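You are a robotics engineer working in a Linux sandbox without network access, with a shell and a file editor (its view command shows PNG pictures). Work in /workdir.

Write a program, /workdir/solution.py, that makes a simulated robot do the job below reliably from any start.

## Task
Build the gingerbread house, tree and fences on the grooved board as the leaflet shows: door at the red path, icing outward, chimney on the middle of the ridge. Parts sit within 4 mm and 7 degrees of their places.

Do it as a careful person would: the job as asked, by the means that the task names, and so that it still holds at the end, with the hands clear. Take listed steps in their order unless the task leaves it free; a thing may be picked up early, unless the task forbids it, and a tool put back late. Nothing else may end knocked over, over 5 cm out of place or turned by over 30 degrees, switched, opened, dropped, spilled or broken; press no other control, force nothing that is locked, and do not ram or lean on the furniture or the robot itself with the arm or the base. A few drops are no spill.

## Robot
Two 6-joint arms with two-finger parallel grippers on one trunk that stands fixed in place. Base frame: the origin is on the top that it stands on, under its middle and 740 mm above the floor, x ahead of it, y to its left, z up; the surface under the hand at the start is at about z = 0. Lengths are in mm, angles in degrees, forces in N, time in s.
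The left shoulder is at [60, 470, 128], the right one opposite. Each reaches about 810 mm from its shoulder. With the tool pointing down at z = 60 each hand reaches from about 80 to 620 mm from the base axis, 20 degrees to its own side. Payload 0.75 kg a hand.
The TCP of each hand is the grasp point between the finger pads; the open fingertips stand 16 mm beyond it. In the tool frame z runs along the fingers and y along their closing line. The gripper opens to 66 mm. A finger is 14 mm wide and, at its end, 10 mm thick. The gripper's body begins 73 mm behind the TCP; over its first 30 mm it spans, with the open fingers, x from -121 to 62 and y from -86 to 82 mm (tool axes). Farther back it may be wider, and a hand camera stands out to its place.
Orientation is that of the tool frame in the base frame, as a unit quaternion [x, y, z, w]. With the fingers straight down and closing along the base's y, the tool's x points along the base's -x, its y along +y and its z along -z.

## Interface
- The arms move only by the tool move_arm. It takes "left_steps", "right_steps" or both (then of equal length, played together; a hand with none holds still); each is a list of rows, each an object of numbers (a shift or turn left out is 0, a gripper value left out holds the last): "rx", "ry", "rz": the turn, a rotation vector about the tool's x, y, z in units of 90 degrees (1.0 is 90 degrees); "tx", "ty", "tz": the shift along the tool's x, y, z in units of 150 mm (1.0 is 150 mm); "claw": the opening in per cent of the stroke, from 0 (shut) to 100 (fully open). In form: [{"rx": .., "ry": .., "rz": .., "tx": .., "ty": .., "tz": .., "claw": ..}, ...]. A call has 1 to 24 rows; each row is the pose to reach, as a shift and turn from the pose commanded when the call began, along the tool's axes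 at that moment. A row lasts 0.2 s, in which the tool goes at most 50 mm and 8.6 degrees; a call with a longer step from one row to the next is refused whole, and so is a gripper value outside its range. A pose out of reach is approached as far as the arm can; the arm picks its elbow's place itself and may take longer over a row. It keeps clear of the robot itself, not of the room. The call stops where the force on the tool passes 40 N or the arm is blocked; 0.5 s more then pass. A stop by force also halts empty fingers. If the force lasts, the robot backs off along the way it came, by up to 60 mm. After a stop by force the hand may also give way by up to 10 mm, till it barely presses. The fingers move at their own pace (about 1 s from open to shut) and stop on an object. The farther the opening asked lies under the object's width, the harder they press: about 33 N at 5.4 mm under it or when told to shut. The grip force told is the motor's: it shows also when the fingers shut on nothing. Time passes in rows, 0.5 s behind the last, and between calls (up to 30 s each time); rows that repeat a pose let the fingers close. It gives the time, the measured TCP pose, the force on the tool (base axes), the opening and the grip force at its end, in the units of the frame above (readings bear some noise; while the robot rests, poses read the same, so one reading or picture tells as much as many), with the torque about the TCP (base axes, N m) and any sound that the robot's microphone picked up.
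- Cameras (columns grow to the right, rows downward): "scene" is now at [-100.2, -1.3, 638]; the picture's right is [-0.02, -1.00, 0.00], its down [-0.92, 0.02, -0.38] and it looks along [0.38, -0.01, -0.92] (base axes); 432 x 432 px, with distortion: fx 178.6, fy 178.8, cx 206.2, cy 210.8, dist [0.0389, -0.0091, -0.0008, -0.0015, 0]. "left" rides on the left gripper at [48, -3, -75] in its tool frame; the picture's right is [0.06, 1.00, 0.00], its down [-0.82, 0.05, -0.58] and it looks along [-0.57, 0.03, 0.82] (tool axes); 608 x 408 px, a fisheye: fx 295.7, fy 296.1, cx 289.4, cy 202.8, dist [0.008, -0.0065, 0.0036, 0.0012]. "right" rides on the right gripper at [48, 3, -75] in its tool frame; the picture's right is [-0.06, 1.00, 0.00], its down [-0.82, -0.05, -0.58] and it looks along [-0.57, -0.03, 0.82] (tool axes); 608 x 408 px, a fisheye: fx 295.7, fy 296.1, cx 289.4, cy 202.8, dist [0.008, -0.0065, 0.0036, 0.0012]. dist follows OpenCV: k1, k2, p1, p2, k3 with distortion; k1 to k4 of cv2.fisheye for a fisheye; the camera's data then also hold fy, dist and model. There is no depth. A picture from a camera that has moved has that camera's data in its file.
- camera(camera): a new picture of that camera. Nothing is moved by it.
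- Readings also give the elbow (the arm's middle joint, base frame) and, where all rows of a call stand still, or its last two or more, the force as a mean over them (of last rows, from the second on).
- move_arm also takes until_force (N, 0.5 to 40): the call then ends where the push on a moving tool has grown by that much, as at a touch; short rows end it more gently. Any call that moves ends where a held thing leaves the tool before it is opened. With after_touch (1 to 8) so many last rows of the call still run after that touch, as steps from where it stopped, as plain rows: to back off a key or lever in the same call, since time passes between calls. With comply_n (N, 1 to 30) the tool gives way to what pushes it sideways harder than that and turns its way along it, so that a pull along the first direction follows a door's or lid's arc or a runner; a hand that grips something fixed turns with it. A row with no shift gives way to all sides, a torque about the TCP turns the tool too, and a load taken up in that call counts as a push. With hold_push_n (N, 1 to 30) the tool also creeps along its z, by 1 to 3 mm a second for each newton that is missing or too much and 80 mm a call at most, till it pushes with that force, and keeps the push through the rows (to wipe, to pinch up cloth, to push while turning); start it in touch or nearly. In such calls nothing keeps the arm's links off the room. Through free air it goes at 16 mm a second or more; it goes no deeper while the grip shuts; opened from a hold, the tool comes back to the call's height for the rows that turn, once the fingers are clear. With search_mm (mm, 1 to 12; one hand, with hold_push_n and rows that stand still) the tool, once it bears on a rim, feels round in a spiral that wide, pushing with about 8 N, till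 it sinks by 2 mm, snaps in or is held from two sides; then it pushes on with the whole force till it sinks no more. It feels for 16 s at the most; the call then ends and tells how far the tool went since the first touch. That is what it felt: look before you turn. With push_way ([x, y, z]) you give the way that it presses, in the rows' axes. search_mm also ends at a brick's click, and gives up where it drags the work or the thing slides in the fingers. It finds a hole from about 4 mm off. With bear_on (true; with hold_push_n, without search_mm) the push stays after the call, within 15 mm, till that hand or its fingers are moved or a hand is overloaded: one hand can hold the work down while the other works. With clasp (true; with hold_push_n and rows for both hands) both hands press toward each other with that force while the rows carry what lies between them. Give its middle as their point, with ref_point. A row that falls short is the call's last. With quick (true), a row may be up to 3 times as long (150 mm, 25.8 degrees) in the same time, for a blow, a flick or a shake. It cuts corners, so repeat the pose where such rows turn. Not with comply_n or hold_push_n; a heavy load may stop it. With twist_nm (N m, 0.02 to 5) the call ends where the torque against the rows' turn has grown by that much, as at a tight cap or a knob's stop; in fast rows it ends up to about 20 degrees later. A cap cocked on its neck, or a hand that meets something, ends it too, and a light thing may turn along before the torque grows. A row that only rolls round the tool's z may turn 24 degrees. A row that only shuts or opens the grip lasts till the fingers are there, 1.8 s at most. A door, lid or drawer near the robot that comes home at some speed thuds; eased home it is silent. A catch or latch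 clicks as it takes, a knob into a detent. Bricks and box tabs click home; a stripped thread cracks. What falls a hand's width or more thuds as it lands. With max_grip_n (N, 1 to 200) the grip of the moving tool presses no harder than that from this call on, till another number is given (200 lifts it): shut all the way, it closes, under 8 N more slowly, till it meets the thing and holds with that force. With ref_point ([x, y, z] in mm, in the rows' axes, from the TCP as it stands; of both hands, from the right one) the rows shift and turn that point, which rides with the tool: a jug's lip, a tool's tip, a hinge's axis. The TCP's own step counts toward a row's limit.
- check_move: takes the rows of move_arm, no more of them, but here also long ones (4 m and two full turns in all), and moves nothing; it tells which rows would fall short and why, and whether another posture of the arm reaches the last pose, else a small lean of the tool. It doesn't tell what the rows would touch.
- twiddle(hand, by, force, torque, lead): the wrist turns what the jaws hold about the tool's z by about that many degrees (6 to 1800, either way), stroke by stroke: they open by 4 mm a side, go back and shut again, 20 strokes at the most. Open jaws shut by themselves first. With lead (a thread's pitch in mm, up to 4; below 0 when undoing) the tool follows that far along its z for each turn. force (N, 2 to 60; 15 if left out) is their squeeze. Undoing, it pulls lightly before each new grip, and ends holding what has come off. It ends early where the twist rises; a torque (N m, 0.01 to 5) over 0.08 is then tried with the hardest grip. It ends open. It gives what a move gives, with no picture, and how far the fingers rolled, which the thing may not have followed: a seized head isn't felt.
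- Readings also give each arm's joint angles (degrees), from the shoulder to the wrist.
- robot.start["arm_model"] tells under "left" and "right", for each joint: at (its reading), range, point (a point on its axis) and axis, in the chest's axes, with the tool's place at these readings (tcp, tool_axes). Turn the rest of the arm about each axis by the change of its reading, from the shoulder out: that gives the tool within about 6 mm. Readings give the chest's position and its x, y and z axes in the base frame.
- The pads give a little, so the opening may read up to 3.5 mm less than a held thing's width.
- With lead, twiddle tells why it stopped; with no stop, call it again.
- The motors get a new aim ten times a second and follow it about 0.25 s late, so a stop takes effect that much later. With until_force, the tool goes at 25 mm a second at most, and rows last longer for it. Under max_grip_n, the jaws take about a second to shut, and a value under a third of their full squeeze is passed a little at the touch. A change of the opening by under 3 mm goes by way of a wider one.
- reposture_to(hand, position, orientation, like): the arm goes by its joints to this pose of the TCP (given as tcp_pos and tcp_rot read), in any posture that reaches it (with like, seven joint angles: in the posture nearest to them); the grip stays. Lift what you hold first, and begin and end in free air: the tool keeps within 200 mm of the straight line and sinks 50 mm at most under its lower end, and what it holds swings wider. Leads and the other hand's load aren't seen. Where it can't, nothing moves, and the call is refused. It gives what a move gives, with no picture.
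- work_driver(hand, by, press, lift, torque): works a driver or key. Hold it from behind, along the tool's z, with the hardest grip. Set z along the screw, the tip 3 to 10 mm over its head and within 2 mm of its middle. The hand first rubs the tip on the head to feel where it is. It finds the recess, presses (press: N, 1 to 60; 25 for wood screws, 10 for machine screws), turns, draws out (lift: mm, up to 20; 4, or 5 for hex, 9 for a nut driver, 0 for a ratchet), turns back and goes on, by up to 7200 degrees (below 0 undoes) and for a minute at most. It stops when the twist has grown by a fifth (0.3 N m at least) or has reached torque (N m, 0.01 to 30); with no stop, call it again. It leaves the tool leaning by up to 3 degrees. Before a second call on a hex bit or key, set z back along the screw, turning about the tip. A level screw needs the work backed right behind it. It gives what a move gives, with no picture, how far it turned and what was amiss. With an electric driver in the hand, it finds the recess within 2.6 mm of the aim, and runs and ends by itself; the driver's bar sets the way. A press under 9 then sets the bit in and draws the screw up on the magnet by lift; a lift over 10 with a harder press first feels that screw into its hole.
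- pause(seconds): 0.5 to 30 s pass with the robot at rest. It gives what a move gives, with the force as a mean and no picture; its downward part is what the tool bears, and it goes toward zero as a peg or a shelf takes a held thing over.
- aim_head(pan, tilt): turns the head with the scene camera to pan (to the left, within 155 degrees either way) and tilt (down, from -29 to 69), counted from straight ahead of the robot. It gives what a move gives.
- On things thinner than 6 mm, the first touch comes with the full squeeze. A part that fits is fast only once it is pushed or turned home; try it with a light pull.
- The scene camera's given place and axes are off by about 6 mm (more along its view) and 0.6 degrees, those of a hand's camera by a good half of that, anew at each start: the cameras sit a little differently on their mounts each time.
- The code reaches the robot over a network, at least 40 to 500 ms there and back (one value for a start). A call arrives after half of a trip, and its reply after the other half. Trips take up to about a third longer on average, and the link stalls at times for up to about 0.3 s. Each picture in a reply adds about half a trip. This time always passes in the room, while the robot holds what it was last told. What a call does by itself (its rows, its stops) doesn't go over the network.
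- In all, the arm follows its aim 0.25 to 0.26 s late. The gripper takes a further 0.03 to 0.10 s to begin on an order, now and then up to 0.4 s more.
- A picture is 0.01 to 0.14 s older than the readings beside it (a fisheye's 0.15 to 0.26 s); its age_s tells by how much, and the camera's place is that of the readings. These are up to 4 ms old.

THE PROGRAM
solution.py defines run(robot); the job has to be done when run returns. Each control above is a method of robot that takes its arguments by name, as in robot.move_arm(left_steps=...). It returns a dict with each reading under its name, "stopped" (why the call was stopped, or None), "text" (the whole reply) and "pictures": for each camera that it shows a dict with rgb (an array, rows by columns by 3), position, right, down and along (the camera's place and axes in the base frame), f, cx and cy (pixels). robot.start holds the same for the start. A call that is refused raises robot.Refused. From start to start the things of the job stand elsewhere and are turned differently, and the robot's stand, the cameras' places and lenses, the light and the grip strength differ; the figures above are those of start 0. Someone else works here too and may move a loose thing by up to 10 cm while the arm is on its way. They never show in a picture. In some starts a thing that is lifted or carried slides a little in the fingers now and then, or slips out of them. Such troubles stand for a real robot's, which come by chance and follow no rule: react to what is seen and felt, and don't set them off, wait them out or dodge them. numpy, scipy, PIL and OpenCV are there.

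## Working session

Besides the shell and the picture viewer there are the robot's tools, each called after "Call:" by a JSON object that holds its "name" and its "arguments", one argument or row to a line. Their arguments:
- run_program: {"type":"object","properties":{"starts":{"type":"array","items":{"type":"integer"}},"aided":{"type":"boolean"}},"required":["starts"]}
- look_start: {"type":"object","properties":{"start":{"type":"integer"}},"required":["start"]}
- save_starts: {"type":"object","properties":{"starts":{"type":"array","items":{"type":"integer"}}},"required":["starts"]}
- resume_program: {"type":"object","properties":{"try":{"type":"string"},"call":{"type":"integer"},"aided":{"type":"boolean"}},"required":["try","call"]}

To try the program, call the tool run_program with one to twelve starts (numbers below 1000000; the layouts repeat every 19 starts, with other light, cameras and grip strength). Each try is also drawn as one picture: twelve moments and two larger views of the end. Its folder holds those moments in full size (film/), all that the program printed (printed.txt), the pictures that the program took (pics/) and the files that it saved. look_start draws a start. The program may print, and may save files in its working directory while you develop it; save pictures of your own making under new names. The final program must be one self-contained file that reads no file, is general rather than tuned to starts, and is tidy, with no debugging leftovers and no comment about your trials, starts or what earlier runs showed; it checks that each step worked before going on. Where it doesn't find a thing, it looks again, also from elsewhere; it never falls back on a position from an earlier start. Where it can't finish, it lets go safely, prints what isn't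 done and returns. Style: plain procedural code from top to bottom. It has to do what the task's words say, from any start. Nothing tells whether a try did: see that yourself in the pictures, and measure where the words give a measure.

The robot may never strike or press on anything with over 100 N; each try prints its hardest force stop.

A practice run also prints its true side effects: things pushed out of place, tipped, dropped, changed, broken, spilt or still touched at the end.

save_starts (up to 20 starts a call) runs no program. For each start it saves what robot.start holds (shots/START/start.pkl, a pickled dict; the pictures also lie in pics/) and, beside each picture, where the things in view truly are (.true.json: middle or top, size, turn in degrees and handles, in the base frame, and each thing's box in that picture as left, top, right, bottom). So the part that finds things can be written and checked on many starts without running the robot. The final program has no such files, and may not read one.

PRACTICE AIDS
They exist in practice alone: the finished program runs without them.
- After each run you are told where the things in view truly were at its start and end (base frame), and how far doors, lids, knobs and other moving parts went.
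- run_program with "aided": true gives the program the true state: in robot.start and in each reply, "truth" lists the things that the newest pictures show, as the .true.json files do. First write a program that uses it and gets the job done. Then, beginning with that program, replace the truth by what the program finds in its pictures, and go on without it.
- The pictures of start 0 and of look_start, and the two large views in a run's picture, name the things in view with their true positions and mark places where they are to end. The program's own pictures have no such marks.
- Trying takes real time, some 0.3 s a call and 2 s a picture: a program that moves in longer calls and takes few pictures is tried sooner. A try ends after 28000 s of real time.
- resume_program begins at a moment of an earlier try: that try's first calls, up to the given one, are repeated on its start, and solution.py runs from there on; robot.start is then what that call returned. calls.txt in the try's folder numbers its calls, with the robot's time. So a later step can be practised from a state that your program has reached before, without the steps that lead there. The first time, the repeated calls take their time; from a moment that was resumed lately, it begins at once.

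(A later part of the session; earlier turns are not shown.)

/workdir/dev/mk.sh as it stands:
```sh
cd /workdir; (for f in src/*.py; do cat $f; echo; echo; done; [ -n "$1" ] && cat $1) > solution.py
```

```bash
cd /workdir && sh dev/mk.sh dev/hooks.py && cat > dev/ev.sh <<'EOF'
# ev.sh prefix [width]: notable events of all starts of a run
cd /workdir; python3 dev/check.py $1
for r in runs/$1*; do echo == $r $(grep -c hand_over $r/log.txt) handovers; grep -E 'PRINT|CRASH|STOPPED|TEXT|FAIL|check_on|unseat|give_up|False' $r/log.txt | grep -v 'All parts' | sed -e 's/ c[0-9]*\] */] /' -e 's/  */ /g' -e 's/ < carry_on < carry_on < build_in < persist//' | cut -c1-${2:-170} | head -${3:-14}; done
EOF
```

```text
(no output)
```

Call:
{"name": "run_program", "arguments": {
  "starts": [39,41,42,62,44,45,49,55],
  "aided": true
}}

```text
start 39: the program ran to its end; ended at 2195 s after 1007 calls; force stops 0; side effects: none; picture: runs/017_start39/film.png
truly, at the start (base frame, mm): grooved white board middle [282.0, -43.0, 10.0], turned -170.0 degrees; gingerbread gable with the door middle [334.0, 230.0, 76.0], turned -94.0 degrees; gingerbread gable with the window middle [390.0, 226.0, 76.0], turned -94.0 degrees; gingerbread side wall middle [223.0, 238.0, 34.0], turned -94.0 degrees; gingerbread roof panel middle [344.0, -299.0, 53.0], turned -84.0 degrees; gingerbread fence middle [241.0, -289.0, 31.0], turned -84.0 degrees; gingerbread side wall middle [279.0, 234.0, 34.0], turned -94.0 degrees; gingerbread roof panel middle [406.0, -293.0, 53.0], turned -84.0 degrees; gingerbread fence middle [252.0, -388.0, 31.0], turned -84.0 degrees; lower half of the tree middle [291.0, -283.0, 41.0], turned -84.0 degrees; upper half of the tree middle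 [302.0, -383.0, 53.0], turned -84.0 degrees; gingerbread chimney middle [405.0, -470.0, 19.0], turned 60.0 degrees; wall rack middle [306.0, 232.0, 9.0], turned -94.0 degrees; roof rack middle [330.0, -329.0, 9.0], turned -84.0 degrees; green staff t-shirt middle [557.0, 93.0, 44.0]; gingerbread house leaflet middle [591.0, -312.0, 133.0], turned -92.0 degrees
truly, at the end (base frame, mm): grooved white board middle [283.0, -42.0, 10.0], turned -170.0 degrees; gingerbread gable with the door middle [319.0, -15.0, 76.0], turned -170.0 degrees; gingerbread gable with the window middle [334.0, -104.0, 76.0], turned 10.0 degrees; gingerbread side wall middle [285.0, -67.0, 48.0], turned -80.0 degrees; gingerbread roof panel middle [366.0, -50.0, 114.0], turned 100.0 degrees; gingerbread fence middle [241.0, -289.0, 31.0], turned -84.0 degrees; gingerbread side wall middle [368.0, -52.0, 48.0], turned 100.0 degrees; gingerbread roof panel middle [285.0, -59.0, 114.0], turned -80.0 degrees; gingerbread fence middle [252.0, -388.0, 31.0], turned -84.0 degrees; lower half of the tree middle [291.0, -283.0, 41.0], turned -84.0 degrees; upper half of the tree middle [301.0, -383.0, 53.0], turned -84.0 degrees; gingerbread chimney middle [340.0, -495.0, 19.0], turned -5.0 degrees; roof rack middle [330.0, -329.0, 9.0], turned -84.0 degrees; wall rack middle [306.0, 232.0, 9.0], turned -94.0 degrees; gingerbread house leaflet middle [591.0, -312.0, 133.0], turned -92.0 degrees
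Not done: chimney, lower tree, upper tree, first fence, second fence

start 41: the program ran to its end; ended at 1863 s after 893 calls; force stops 0; side effects: none; picture: runs/017_start41/film.png
truly, at the start (base frame, mm): grooved white board middle [295.0, -67.0, 10.0], turned -96.0 degrees; gingerbread gable with the door middle [343.0, 262.0, 76.0], turned -78.0 degrees; gingerbread gable with the window middle [398.0, 274.0, 76.0], turned -78.0 degrees; gingerbread side wall middle [233.0, 238.0, 34.0], turned -78.0 degrees; gingerbread roof panel middle [337.0, -312.0, 53.0], turned -90.0 degrees; gingerbread fence middle [236.0, -290.0, 31.0], turned -90.0 degrees; gingerbread side wall middle [288.0, 250.0, 34.0], turned -78.0 degrees; gingerbread roof panel middle [399.0, -312.0, 53.0], turned -90.0 degrees; gingerbread fence middle [236.0, -390.0, 31.0], turned -90.0 degrees; lower half of the tree middle [286.0, -290.0, 41.0], turned -90.0 degrees; upper half of the tree middle [286.0, -390.0, 53.0], turned -90.0 degrees; gingerbread chimney middle [366.0, -477.0, 27.0], turned -90.0 degrees; wall rack middle [315.0, 256.0, 9.0], turned -78.0 degrees; green staff t-shirt middle [557.0, 93.0, 44.0]; roof rack middle [320.0, -340.0, 9.0], turned -90.0 degrees; gingerbread house leaflet middle [582.0, -337.0, 133.0], turned -92.0 degrees
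truly, at the end (base frame, mm): grooved white board middle [296.0, -68.0, 10.0], turned -97.0 degrees; gingerbread gable with the door middle [281.0, -26.0, 76.0], turned -97.0 degrees; gingerbread gable with the window middle [371.0, -36.0, 76.0], turned 83.0 degrees; gingerbread side wall middle [321.0, -72.0, 48.0], turned -7.0 degrees; gingerbread roof panel middle [329.0, 10.0, 114.0], turned 173.0 degrees; gingerbread fence middle [232.0, 40.0, 31.0], turned -96.0 degrees; gingerbread side wall middle [331.0, 11.0, 48.0], turned 173.0 degrees; gingerbread roof panel middle [318.0, -71.0, 114.0], turned -7.0 degrees; gingerbread fence middle [218.0, -79.0, 31.0], turned -97.0 degrees; lower half of the tree middle [320.0, -164.0, 41.0], turned -97.0 degrees; upper half of the tree middle [320.0, -164.0, 63.0], turned 173.0 degrees; gingerbread chimney middle [325.0, -31.0, 162.0], turned -97.0 degrees; roof rack middle [320.0, -340.0, 9.0], turned -90.0 degrees; wall rack middle [318.0, 256.0, 9.0], turned -78.0 degrees; gingerbread house leaflet middle [582.0, -337.0, 133.0], turned -92.0 degrees
All parts are in their places.

start 42: the program ran to its end; ended at 1673 s after 530 calls; force stops 0; side effects: none; picture: runs/017_start42/film.png
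truly, at the start (base frame, mm): grooved white board middle [242.0, 6.0, 10.0], turned -98.0 degrees; gingerbread gable with the door middle [288.0, 278.0, 76.0], turned -90.0 degrees; gingerbread gable with the window middle [344.0, 278.0, 76.0], turned -90.0 degrees; gingerbread side wall middle [176.0, 278.0, 34.0], turned -90.0 degrees; gingerbread roof panel middle [291.0, -298.0, 53.0], turned -94.0 degrees; gingerbread fence middle [192.0, -269.0, 31.0], turned -94.0 degrees; gingerbread side wall middle [232.0, 278.0, 34.0], turned -90.0 degrees; gingerbread roof panel middle [353.0, -302.0, 53.0], turned -94.0 degrees; gingerbread fence middle [185.0, -369.0, 31.0], turned -94.0 degrees; lower half of the tree middle [242.0, -273.0, 41.0], turned -94.0 degrees; upper half of the tree middle [235.0, -372.0, 53.0], turned -94.0 degrees; gingerbread chimney middle [342.0, -460.0, 19.0], turned -59.0 degrees; wall rack middle [260.0, 278.0, 9.0], turned -90.0 degrees; green staff t-shirt middle [507.0, 143.0, 44.0]; gingerbread house leaflet middle [539.0, -292.0, 133.0], turned -85.0 degrees; roof rack middle [272.0, -325.0, 9.0], turned -94.0 degrees
truly, at the end (base frame, mm): grooved white board middle [242.0, 5.0, 10.0], turned -98.0 degrees; gingerbread gable with the door middle [227.0, 47.0, 76.0], turned -98.0 degrees; gingerbread gable with the window middle [316.0, 35.0, 76.0], turned 82.0 degrees; gingerbread side wall middle [266.0, -1.0, 48.0], turned -8.0 degrees; gingerbread roof panel middle [277.0, 82.0, 114.0], turned 172.0 degrees; gingerbread fence middle [192.0, -269.0, 31.0], turned -94.0 degrees; gingerbread side wall middle [277.0, 83.0, 48.0], turned 172.0 degrees; gingerbread roof panel middle [265.0, 1.0, 114.0], turned -8.0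 degrees; gingerbread fence middle [185.0, -369.0, 31.0], turned -94.0 degrees; lower half of the tree middle [241.0, -273.0, 41.0], turned -94.0 degrees; upper half of the tree middle [235.0, -372.0, 53.0], turned -94.0 degrees; gingerbread chimney middle [342.0, -460.0, 19.0], turned -59.0 degrees; roof rack middle [272.0, -325.0, 9.0], turned -94.0 degrees; wall rack middle [259.0, 278.0, 9.0], turned -90.0 degrees; gingerbread house leaflet middle [539.0, -292.0, 133.0], turned -85.0 degrees; green staff t-shirt middle [507.0, 143.0, 44.0]
Not done: chimney, lower tree, upper tree, first fence, second fence

start 62: the program ran to its end; ended at 1330 s after 550 calls; force stops 0; side effects: none; picture: runs/017_start62/film.png
truly, at the start (base frame, mm): grooved white board middle [296.0, -49.0, 10.0], turned -94.0 degrees; gingerbread gable with the door middle [342.0, 227.0, 76.0], turned -82.0 degrees; gingerbread gable with the window middle [398.0, 235.0, 76.0], turned -82.0 degrees; gingerbread side wall middle [232.0, 211.0, 34.0], turned -82.0 degrees; gingerbread roof panel middle [338.0, -331.0, 53.0], turned -90.0 degrees; gingerbread fence middle [238.0, -309.0, 31.0], turned -90.0 degrees; gingerbread side wall middle [287.0, 219.0, 34.0], turned -82.0 degrees; gingerbread roof panel middle [400.0, -332.0, 53.0], turned -90.0 degrees; gingerbread fence middle [237.0, -409.0, 31.0], turned -90.0 degrees; lower half of the tree middle [288.0, -309.0, 41.0], turned -90.0 degrees; upper half of the tree middle [287.0, -409.0, 53.0], turned -90.0 degrees; gingerbread chimney middle [465.0, -349.0, 27.0], turned 74.0 degrees; wall rack middle [315.0, 223.0, 9.0], turned -82.0 degrees; green staff t-shirt middle [557.0, 93.0, 44.0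]; roof rack middle [321.0, -359.0, 9.0], turned -90.0 degrees; gingerbread house leaflet middle [605.0, -325.0, 133.0], turned -90.0 degrees
truly, at the end (base frame, mm): grooved white board middle [296.0, -49.0, 10.0], turned -94.0 degrees; gingerbread gable with the door middle [279.0, -7.0, 76.0], turned -94.0 degrees; gingerbread gable with the window middle [369.0, -14.0, 76.0], turned 86.0 degrees; gingerbread side wall middle [320.0, -53.0, 48.0], turned -5.0 degrees; gingerbread roof panel middle [327.0, 30.0, 114.0], turned 176.0 degrees; gingerbread fence middle [228.0, 57.0, 31.0], turned -94.0 degrees; gingerbread side wall middle [327.0, 31.0, 48.0], turned 176.0 degrees; gingerbread roof panel middle [322.0, -51.0, 114.0], turned -4.0 degrees; gingerbread fence middle [219.0, -63.0, 31.0], turned -94.0 degrees; lower half of the tree middle [324.0, -144.0, 41.0], turned -95.0 degrees; upper half of the tree middle [325.0, -144.0, 63.0], turned -5.0 degrees; gingerbread chimney middle [325.0, -11.0, 162.0], turned 86.0 degrees; roof rack middle [320.0, -359.0, 9.0], turned -90.0 degrees; wall rack middle [316.0, 224.0, 9.0], turned -82.0 degrees; gingerbread house leaflet middle [605.0, -325.0, 133.0], turned -90.0 degrees
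All parts are in their places.

start 44: the program ran to its end; ended at 1740 s after 727 calls; force stops 0; side effects: none; picture: runs/017_start44/film.png
truly, at the start (base frame, mm): grooved white board middle [302.0, -41.0, 10.0], turned -173.0 degrees; gingerbread gable with the door middle [343.0, 217.0, 76.0], turned -78.0 degrees; gingerbread gable with the window middle [397.0, 228.0, 76.0], turned -78.0 degrees; gingerbread side wall middle [233.0, 193.0, 34.0], turned -78.0 degrees; gingerbread roof panel middle [345.0, -285.0, 53.0], turned -91.0 degrees; gingerbread fence middle [244.0, -260.0, 31.0], turned -91.0 degrees; gingerbread side wall middle [288.0, 205.0, 34.0], turned -78.0 degrees; gingerbread roof panel middle [407.0, -286.0, 53.0], turned -91.0 degrees; gingerbread fence middle [242.0, -360.0, 31.0], turned -91.0 degrees; lower half of the tree middle [294.0, -262.0, 41.0], turned -91.0 degrees; upper half of the tree middle [292.0, -361.0, 53.0], turned -91.0 degrees; gingerbread chimney middle [405.0, -462.0, 27.0], turned -158.0 degrees; wall rack middle [315.0, 211.0, 9.0], turned -78.0 degrees; green staff t-shirt middle [557.0, 93.0, 44.0]; roof rack middle [327.0, -312.0, 9.0], turned -91.0 degrees; gingerbread house leaflet middle [583.0, -274.0, 133.0], turned -90.0 degrees
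truly, at the end (base frame, mm): grooved white board middle [302.0, -41.0, 10.0], turned -173.0 degrees; gingerbread gable with the door middle [340.0, -16.0, 76.0], turned -173.0 degrees; gingerbread gable with the window middle [351.0, -106.0, 76.0], turned 7.0 degrees; gingerbread side wall middle [304.0, -66.0, 48.0], turned -83.0 degrees; gingerbread roof panel middle [386.0, -53.0, 114.0], turned 97.0 degrees; gingerbread fence middle [392.0, 47.0, 31.0], turned -173.0 degrees; gingerbread side wall middle [387.0, -56.0, 48.0], turned 97.0 degrees; gingerbread roof panel middle [305.0, -64.0, 114.0], turned -83.0 degrees; gingerbread fence middle [273.0, 32.0, 31.0], turned -173.0 degrees; lower half of the tree middle [214.0, -87.0, 41.0], turned -173.0 degrees; upper half of the tree middle [214.0, -87.0, 63.0], turned -83.0 degrees; gingerbread chimney middle [345.0, -58.0, 162.0], turned 7.0 degrees; roof rack middle [327.0, -313.0, 9.0], turned -92.0 degrees; wall rack middle [315.0, 211.0, 9.0], turned -78.0 degrees; gingerbread house leaflet middle [583.0, -274.0, 133.0], turned -90.0 degrees
All parts are in their places.

start 45: the program ran to its end; ended at 1677 s after 673 calls; force stops 0; side effects: none; picture: runs/017_start45/film.png
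truly, at the start (base frame, mm): grooved white board middle [277.0, -52.0, 10.0], turned 91.0 degrees; gingerbread gable with the door middle [330.0, 265.0, 76.0], turned -79.0 degrees; gingerbread gable with the window middle [385.0, 276.0, 76.0], turned -79.0 degrees; gingerbread side wall middle [220.0, 243.0, 34.0], turned -79.0 degrees; gingerbread roof panel middle [349.0, -300.0, 53.0], turned -89.0 degrees; gingerbread fence middle [248.0, -279.0, 31.0], turned -89.0 degrees; gingerbread side wall middle [275.0, 254.0, 34.0], turned -79.0 degrees; gingerbread roof panel middle [411.0, -299.0, 53.0], turned -89.0 degrees; gingerbread fence middle [249.0, -379.0, 31.0], turned -89.0 degrees; lower half of the tree middle [298.0, -278.0, 41.0], turned -89.0 degrees; upper half of the tree middle [299.0, -378.0, 53.0], turned -89.0 degrees; gingerbread chimney middle [388.0, -463.0, 27.0], turned -21.0 degrees; wall rack middle [303.0, 259.0, 9.0], turned -79.0 degrees; green staff t-shirt middle [557.0, 93.0, 44.0]; roof rack middle [333.0, -328.0, 9.0], turned -89.0 degrees; gingerbread house leaflet middle [581.0, -294.0, 133.0], turned -86.0 degrees
truly, at the end (base frame, mm): grooved white board middle [277.0, -54.0, 10.0], turned 91.0 degrees; gingerbread gable with the door middle [298.0, -106.0, 83.0], turned 91.0 degrees; gingerbread gable with the window middle [208.0, -109.0, 83.0], turned -89.0 degrees; gingerbread side wall middle [253.0, -68.0, 50.0], turned -178.0 degrees; gingerbread roof panel middle [349.0, -300.0, 53.0], turned -89.0 degrees; gingerbread fence middle [248.0, -279.0, 31.0], turned -89.0 degrees; gingerbread side wall middle [254.0, -152.0, 60.0], turned 2.0 degrees; gingerbread roof panel middle [411.0, -299.0, 53.0], turned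 -89.0 degrees; gingerbread fence middle [249.0, -379.0, 31.0], turned -89.0 degrees; lower half of the tree middle [298.0, -278.0, 41.0], turned -89.0 degrees; upper half of the tree middle [299.0, -378.0, 53.0], turned -89.0 degrees; gingerbread chimney middle [388.0, -463.0, 27.0], turned -21.0 degrees; roof rack middle [333.0, -328.0, 9.0], turned -89.0 degrees; wall rack middle [302.0, 259.0, 9.0], turned -79.0 degrees; gingerbread house leaflet middle [581.0, -294.0, 133.0], turned -86.0 degrees
Not done: second wall, first roof, second roof, chimney, lower tree, upper tree, first fence, second fence

start 49: the program ran to its end; ended at 1709 s after 622 calls; force stops 0; side effects: none; picture: runs/017_start49/film.png
truly, at the start (base frame, mm): grooved white board middle [207.0, 8.0, 10.0], turned 84.0 degrees; gingerbread gable with the door middle [294.0, 263.0, 76.0], turned -90.0 degrees; gingerbread gable with the window middle [350.0, 262.0, 76.0], turned -90.0 degrees; gingerbread side wall middle [182.0, 263.0, 34.0], turned -90.0 degrees; gingerbread roof panel middle [287.0, -262.0, 53.0], turned -90.0 degrees; gingerbread fence middle [186.0, -240.0, 31.0], turned -90.0 degrees; gingerbread side wall middle [238.0, 263.0, 34.0], turned -90.0 degrees; gingerbread roof panel middle [349.0, -262.0, 53.0], turned -90.0 degrees; gingerbread fence middle [186.0, -340.0, 31.0], turned -90.0 degrees; lower half of the tree middle [236.0, -240.0, 41.0], turned -90.0 degrees; upper half of the tree middle [236.0, -340.0, 53.0], turned -90.0 degrees; gingerbread chimney middle [406.0, -375.0, 27.0], turned 25.0 degrees; green staff t-shirt middle [507.0, 143.0, 44.0]; wall rack middle [266.0, 263.0, 9.0], turned -90.0 degrees; gingerbread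 house leaflet middle [544.0, -262.0, 133.0], turned -89.0 degrees; roof rack middle [270.0, -290.0, 9.0], turned -90.0 degrees
truly, at the end (base frame, mm): grooved white board middle [207.0, 7.0, 10.0], turned 84.0 degrees; gingerbread gable with the door middle [223.0, -36.0, 76.0], turned 84.0 degrees; gingerbread gable with the window middle [134.0, -26.0, 76.0], turned -96.0 degrees; gingerbread side wall middle [183.0, 11.0, 48.0], turned 174.0 degrees; gingerbread roof panel middle [173.0, -71.0, 114.0], turned -6.0 degrees; gingerbread fence middle [272.0, -100.0, 31.0], turned 83.0 degrees; gingerbread side wall middle [174.0, -72.0, 48.0], turned -6.0 degrees; gingerbread roof panel middle [181.0, 10.0, 114.0], turned 174.0 degrees; gingerbread fence middle [285.0, 19.0, 31.0], turned 84.0 degrees; lower half of the tree middle [183.0, 103.0, 41.0], turned 84.0 degrees; upper half of the tree middle [183.0, 103.0, 63.0], turned 174.0 degrees; gingerbread chimney middle [178.0, -30.0, 162.0], turned 84.0 degrees; roof rack middle [270.0, -290.0, 9.0], turned -90.0 degrees; wall rack middle [264.0, 263.0, 9.0], turned -90.0 degrees; gingerbread house leaflet middle [544.0, -262.0, 133.0], turned -89.0 degrees; green staff t-shirt middle [507.0, 143.0, 44.0]
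All parts are in their places.

start 55: the program ran to its end; ended at 2552 s after 770 calls; force stops 0; side effects: none; picture: runs/017_start55/film.png
truly, at the start (base frame, mm): grooved white board middle [207.0, -13.0, 10.0], turned -79.0 degrees; gingerbread gable with the door middle [240.0, 263.0, 76.0], turned -98.0 degrees; gingerbread gable with the window middle [295.0, 256.0, 76.0], turned -98.0 degrees; gingerbread side wall middle [129.0, 279.0, 34.0], turned -98.0 degrees; gingerbread roof panel middle [237.0, -262.0, 53.0], turned -90.0 degrees; gingerbread fence middle [136.0, -240.0, 31.0], turned -90.0 degrees; gingerbread side wall middle [184.0, 271.0, 34.0], turned -98.0 degrees; gingerbread roof panel middle [299.0, -262.0, 53.0], turned -90.0 degrees; gingerbread fence middle [136.0, -340.0, 31.0], turned -90.0 degrees; lower half of the tree middle [186.0, -240.0, 41.0], turned -90.0 degrees; upper half of the tree middle [186.0, -340.0, 53.0], turned -90.0 degrees; gingerbread chimney middle [363.0, -395.0, 27.0], turned -168.0 degrees; green staff t-shirt middle [457.0, 143.0, 44.0]; wall rack middle [212.0, 267.0, 9.0], turned -98.0 degrees; gingerbread house leaflet middle [505.0, -275.0, 133.0], turned -90.0 degrees; roof rack middle [220.0, -290.0, 9.0], turned -90.0 degrees
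truly, at the end (base frame, mm): grooved white board middle [207.0, -13.0, 10.0], turned -79.0 degrees; gingerbread gable with the door middle [180.0, 22.0, 76.0], turned -79.0 degrees; gingerbread gable with the window middle [268.0, 40.0, 76.0], turned 101.0 degrees; gingerbread side wall middle [233.0, -10.0, 48.0], turned 11.0 degrees; gingerbread roof panel middle [215.0, 71.0, 114.0], turned -169.0 degrees; gingerbread fence middle [113.0, 71.0, 31.0], turned -78.0 degrees; gingerbread side wall middle [216.0, 72.0, 48.0], turned -169.0 degrees; gingerbread roof panel middle [232.0, -9.0, 114.0], turned 11.0 degrees; gingerbread fence middle [137.0, -48.0, 31.0], turned -78.0 degrees; lower half of the tree middle [260.0, -96.0, 41.0], turned -78.0 degrees; upper half of the tree middle [260.0, -96.0, 63.0], turned 12.0 degrees; gingerbread chimney middle [225.0, 31.0, 162.0], turned 101.0 degrees; roof rack middle [219.0, -291.0, 9.0], turned -90.0 degrees; wall rack middle [210.0, 268.0, 9.0], turned -98.0 degrees; gingerbread house leaflet middle [530.0, -273.0, 133.0], turned -88.0 degrees; green staff t-shirt middle [457.0, 143.0, 44.0]
All parts are in their places.
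```

```bash
cd /workdir && sh dev/ev.sh 017
```

```text
017_start39 [1006 t2195 c763] 0.7/1 0.8/0 0.4/0 0.4/0 2.9/1 7.9/1 - - - - - troubles 8 gingchi@1004 [3, 0, -8, -171]
017_start41 [892 t1863 c544] 0.6/1 1.2/1 0.7/0 1.1/1 1.8/1 3.0/1 0.8/0 0.6/0 0.6/2 1.1/1 0.7/0 troubles 1
017_start42 [529 t1672 c734] 1.0/0 1.1/0 1.2/0 0.7/0 1.2/1 1.8/1 - - - - - troubles 7
017_start44 [726 t1740 c484] 1.0/0 1.0/0 0.6/0 0.9/1 3.0/1 2.3/1 3.0/0 1.0/0 1.0/0 0.7/0 0.6/0 troubles 1
017_start45 [672 t1677 c670] 14.5/6 - - - - - - - - - - troubles 7
017_start49 [621 t1708 c514] 1.3/0 1.1/0 0.5/0 0.9/0 0.8/1 1.5/1 0.3/0 1.5/0 1.5/0 0.7/1 0.7/0 troubles 1
017_start55 [769 t2552 c1151] 0.8/0 0.7/0 0.3/0 1.1/1 1.2/1 0.6/1 1.1/0 1.3/1 1.3/2 0.8/1 1.3/1 troubles 5 houslea@228 [6, 3, 0, -1] houslea@524 [13, -1, 0, 2]
017_start62 [549 t1330 c425] 0.9/0 0.7/0 0.4/1 0.8/1 0.7/1 1.5/1 1.3/0 0.9/1 0.9/1 1.4/0 0.9/0 troubles 0
== runs/017_start39 6 handovers
[126 t431] PRINT there is no free way for the left arm travel < go_to_rest < hand_over
[166 t536] sink right window gable -> False [ 4.1 2. -1.1 -0. -0.4 -1. ] rocks 2
[458 t1120] PRINT no grasp brings the chimney to its place plan_carry
[469 t1190] PRINT no grasp brings the chimney to its place plan_carry
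[517 t1330] sink right chimney -> False [ 2.1 4.7 16. -1.6 -3.8 -2.2] rocks 0
[544 t1361] sink right chimney -> False [ 2.4 4.5 15.3 -0.6 -2.1 -0.7] rocks 0
[571 t1406] sink right chimney -> False [ 3.2 3.5 15.2 -0.6 -0.4 -0.9] rocks 0
[598 t1452] sink right chimney -> False [ 2.5 3.4 15.7 -0.9 -3.4 -1.4] rocks 0
[603 t1455] PRINT the chimney does not go into its place place
[656 t1587] sink right chimney -> False [ 3. 3. 14.8 -0.7 -1.2 -0.8] rocks 0
[683 t1630] sink right chimney -> False [ 4. 2.8 14.9 -0.1 -1.9 -1.3] rocks 0
[709 t1675] sink right chimney -> False [ 3.6 3.3 14.5 -0.1 -0.3 -1.2] rocks 0
[736 t1706] sink right chimney -> False [ 3.3 3. 14.3 -0.6 -0.3 -1.7] rocks 0
[741 t1709] PRINT the chimney does not go into its place place
== runs/017_start41 3 handovers
[190 t524] sink left first wall -> False [-0.1 -1. 1.5 0. 0.3 0.1] rocks 3
[284 t649] sink left first wall -> False [-0.6 -0.9 8.3 0.1 0.3 -0.3] rocks 3
[289 t653] PRINT the first wall does not go into its place place
[400 t888] sink left first wall -> False [-5.7 -3. -3.2 -1.7 -1.4 0.7] rocks 2
[830 t1678] sink right first fence -> False [-1.1 0.2 1.4 0.1 0.5 -0.1] rocks 3
[881 t1789] unseat second wall
[881 t1789] check_on second wall
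== runs/017_start42 0 handovers
[60 t271] fit#16 FAIL x6 r ch 13/68 | chimney spot[-4.5 3.5 -0.2 -0.1 -0.1 1.2]
[62 t288] fit#17 FAIL x1 r ch 1/74 | chimney spot[ 0. -3.4 -0.5 0. -0. 0. ]
[65 t298] fit#18 FAIL x1 l ch 0/75 | 
[68 t310] fit#19 FAIL x6 r ch 0/36 | 
[71 t326] fit#20 FAIL x1 l ch 4/25 | chimney spot[-5.9 -1.6 0.2 0. -0.1 0.2]
[74 t335] fit#21 FAIL x6 r ch 0/0 | 
[77 t354] fit#22 FAIL x1 l ch 0/0 | 
[207 t620] sink left first wall -> False [-6.1 -1.3 -0.3 -1.1 -1.6 -0. ] rocks 2
[374 t932] fit#71 FAIL x6 r ch 14/65 | chimney spot[-4.5 2.4 -0.3 -0.1 -0.1 1.2]
[376 t949] fit#72 FAIL x1 r ch 1/74 | chimney spot[ 0. -3.3 -0.5 0. -0. 0. ]
[379 t962] fit#73 FAIL x1 l ch 0/75 | 
[382 t972] fit#74 FAIL x2 r ch 0/36 | 
[385 t987] fit#75 FAIL x1 l ch 0/36 | 
[388 t996] fit#76 FAIL x6 r ch 0/0 | 
== runs/017_start44 9 handovers
[90 t341] sink left door gable -> False [-1.3 3.5 -1.1 0.2 0.5 -0.3] rocks 2
[100 t355] sink left door gable -> False [-1.1 3.1 -1. -0. 0.7 -0.6] rocks 2
[118 t379] sink left door gable -> False [-1.2 2.6 -1.1 0.3 0.3 -0.6] rocks 2
[161 t471] PRINT there is no free way for the left arm travel < go_to_rest < hand_over
== runs/017_start45 3 handovers
[54 t235] fit#14 FAIL x6 r rora 9/132 firo 0/85 sero 0/42 lotr 0/30 uptr 5/39 fife 5/30 sefe 0/13 | roof rack spot[ 3.8 -3. 0.7 0.2 -0.1 1.4]
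[66 t283] fit#17 FAIL x6 r ch 19/80 | chimney spot[10.6 -2.7 2.7 0. -0. 0.2]
[69 t303] fit#18 FAIL x1 l ch 0/43 | 
[71 t317] fit#19 FAIL x6 l ch 0/66 | 
[74 t329] fit#20 FAIL x1 r ch 1/33 | chimney spot[-0. 4.5 0.7 -0.1 0. -0.1]
[77 t342] fit#21 FAIL x1 l ch 13/45 | chimney spot[-8.2 -0.6 -0. -0. 0. 0.3]
[80 t350] fit#22 FAIL x1 r ch 0/17 | 
[83 t360] fit#23 FAIL x1 l ch 0/0 | 
[366 t851] sink left second wall -> False [-5.2 -2.4 -0.9 -1. -0.4 -0.7] rocks 2
[392 t885] sink left second wall -> False [-6.3 -3.6 -1.7 -0.9 0.8 -1.3] rocks 2
[429 t948] sink left second wall -> False [-7.9 -5.1 -2.1 -0.9 0.6 -1.6] rocks 2
[469 t1030] sink left second wall -> False [-1.5 1.9 21.9 0.9 0.4 0.1] rocks 3
[560 t1264] fit#79 FAIL x6 r+l sewa 52/104 bo 12/180 doga 11/77 wiga 19/58 fiwa 0/93 | board spot[ 3.6 2.1 2.3 -0.2 -0. -0.1] second wall[-0.8 -0.2 1.9 0.1 0.5 0.3] left[
[560 t1264] PRINT the pictures don't show the second wall where it should be best_fit < best_fit < observe < confirm < place
== runs/017_start49 1 handovers
[498 t1306] sink right first fence -> False [ 1.4 -1.1 3.6 -0.3 -0.4 -0.2] rocks 3
[540 t1431] unseat lower tree
[540 t1431] check_on lower tree
[547 t1458] fit#105 FAIL x6 l lotr 0/16 bo 82/87 ch 42/48 doga 11/11 wiga 11/11 fiwa 0/0 sewa 8/17 firo 14/15 sero 0/0 uptr 60/72 fife 0/0 sefe 28/42 | board spot[-0.3 -0
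[547 t1458] PRINT the pictures don't show the lower tree where it should be best_fit < best_fit < observe < grip < pick
[551 t1471] unseat lower tree
[554 t1485] check_on lower tree
[582 t1581] sink left lower tree -> False [ 0.3 -1. -4.1 0.5 -0.5 0.2] rocks 2
[609 t1640] unseat second wall
[609 t1640] check_on second wall
== runs/017_start55 2 handovers
[62 t333] fit#16 FAIL x6 r ch 14/91 | chimney spot[-2.1 -0.4 -0.2 0. -0. -0.2]
[66 t352] fit#17 FAIL x6 r ch 5/68 | chimney spot[-1.6 -2.4 0. 0. -0. 0.8]
[68 t366] fit#18 FAIL x6 r ch 5/77 | chimney spot[-7.2 -1.8 0.2 0. -0.1 -0.4]
[71 t383] fit#19 FAIL x6 l ch 0/55 | 
[73 t400] fit#20 FAIL x1 l ch 0/17 | 
[76 t410] fit#21 FAIL x6 r ch 0/30 | 
[79 t428] fit#22 FAIL x1 l ch 1/16 | chimney spot[-0. -0.3 -0. 0. 0. -0. ]
[82 t438] fit#23 FAIL x6 r ch 10/67 | chimney spot[-4.6 -0.4 -0.6 0. -0.1 -0.8]
[85 t457] fit#24 FAIL x1 l ch 1/34 | chimney spot[-0. 5.9 -0.7 -0.1 0. 0.4]
[353 t991] fit#75 FAIL x6 r ch 6/88 | chimney spot[ 2. -2. 0.3 0. 0. -0.3]
[355 t1005] fit#76 FAIL x6 r ch 15/90 | chimney spot[10.7 -4.4 1.8 0.1 0.1 -1.1]
[358 t1020] fit#77 FAIL x6 l ch 0/55 | 
[360 t1038] fit#78 FAIL x1 l ch 0/17 | 
[363 t1049] fit#79 FAIL x6 r ch 0/36 | 
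== runs/017_start62 3 handovers
[57 t261] fit#16 FAIL x1 r ch 5/70 | chimney spot[-0.8 5.3 -0.7 -0.1 -0. -0.1]
[59 t269] fit#17 FAIL x1 r ch 11/62 | chimney spot[-2.9 -0.5 0. -0. -0. -1.6]
[62 t278] fit#18 FAIL x1 l ch 0/75 | 
[65 t286] fit#19 FAIL x4 r ch 2/22 | chimney spot[-3. -0. -0.1 0. -0. -0. ]
[68 t301] fit#20 FAIL x1 l ch 1/14 | chimney spot[ 0. -3.4 0.5 0.1 -0. -0.1]
[71 t310] fit#21 FAIL x1 r ch 22/85 | chimney spot[-3.5 10.1 -0.9 -0.2 -0.1 -0.8]
[74 t319] fit#22 FAIL x1 l ch 0/0 | 
```

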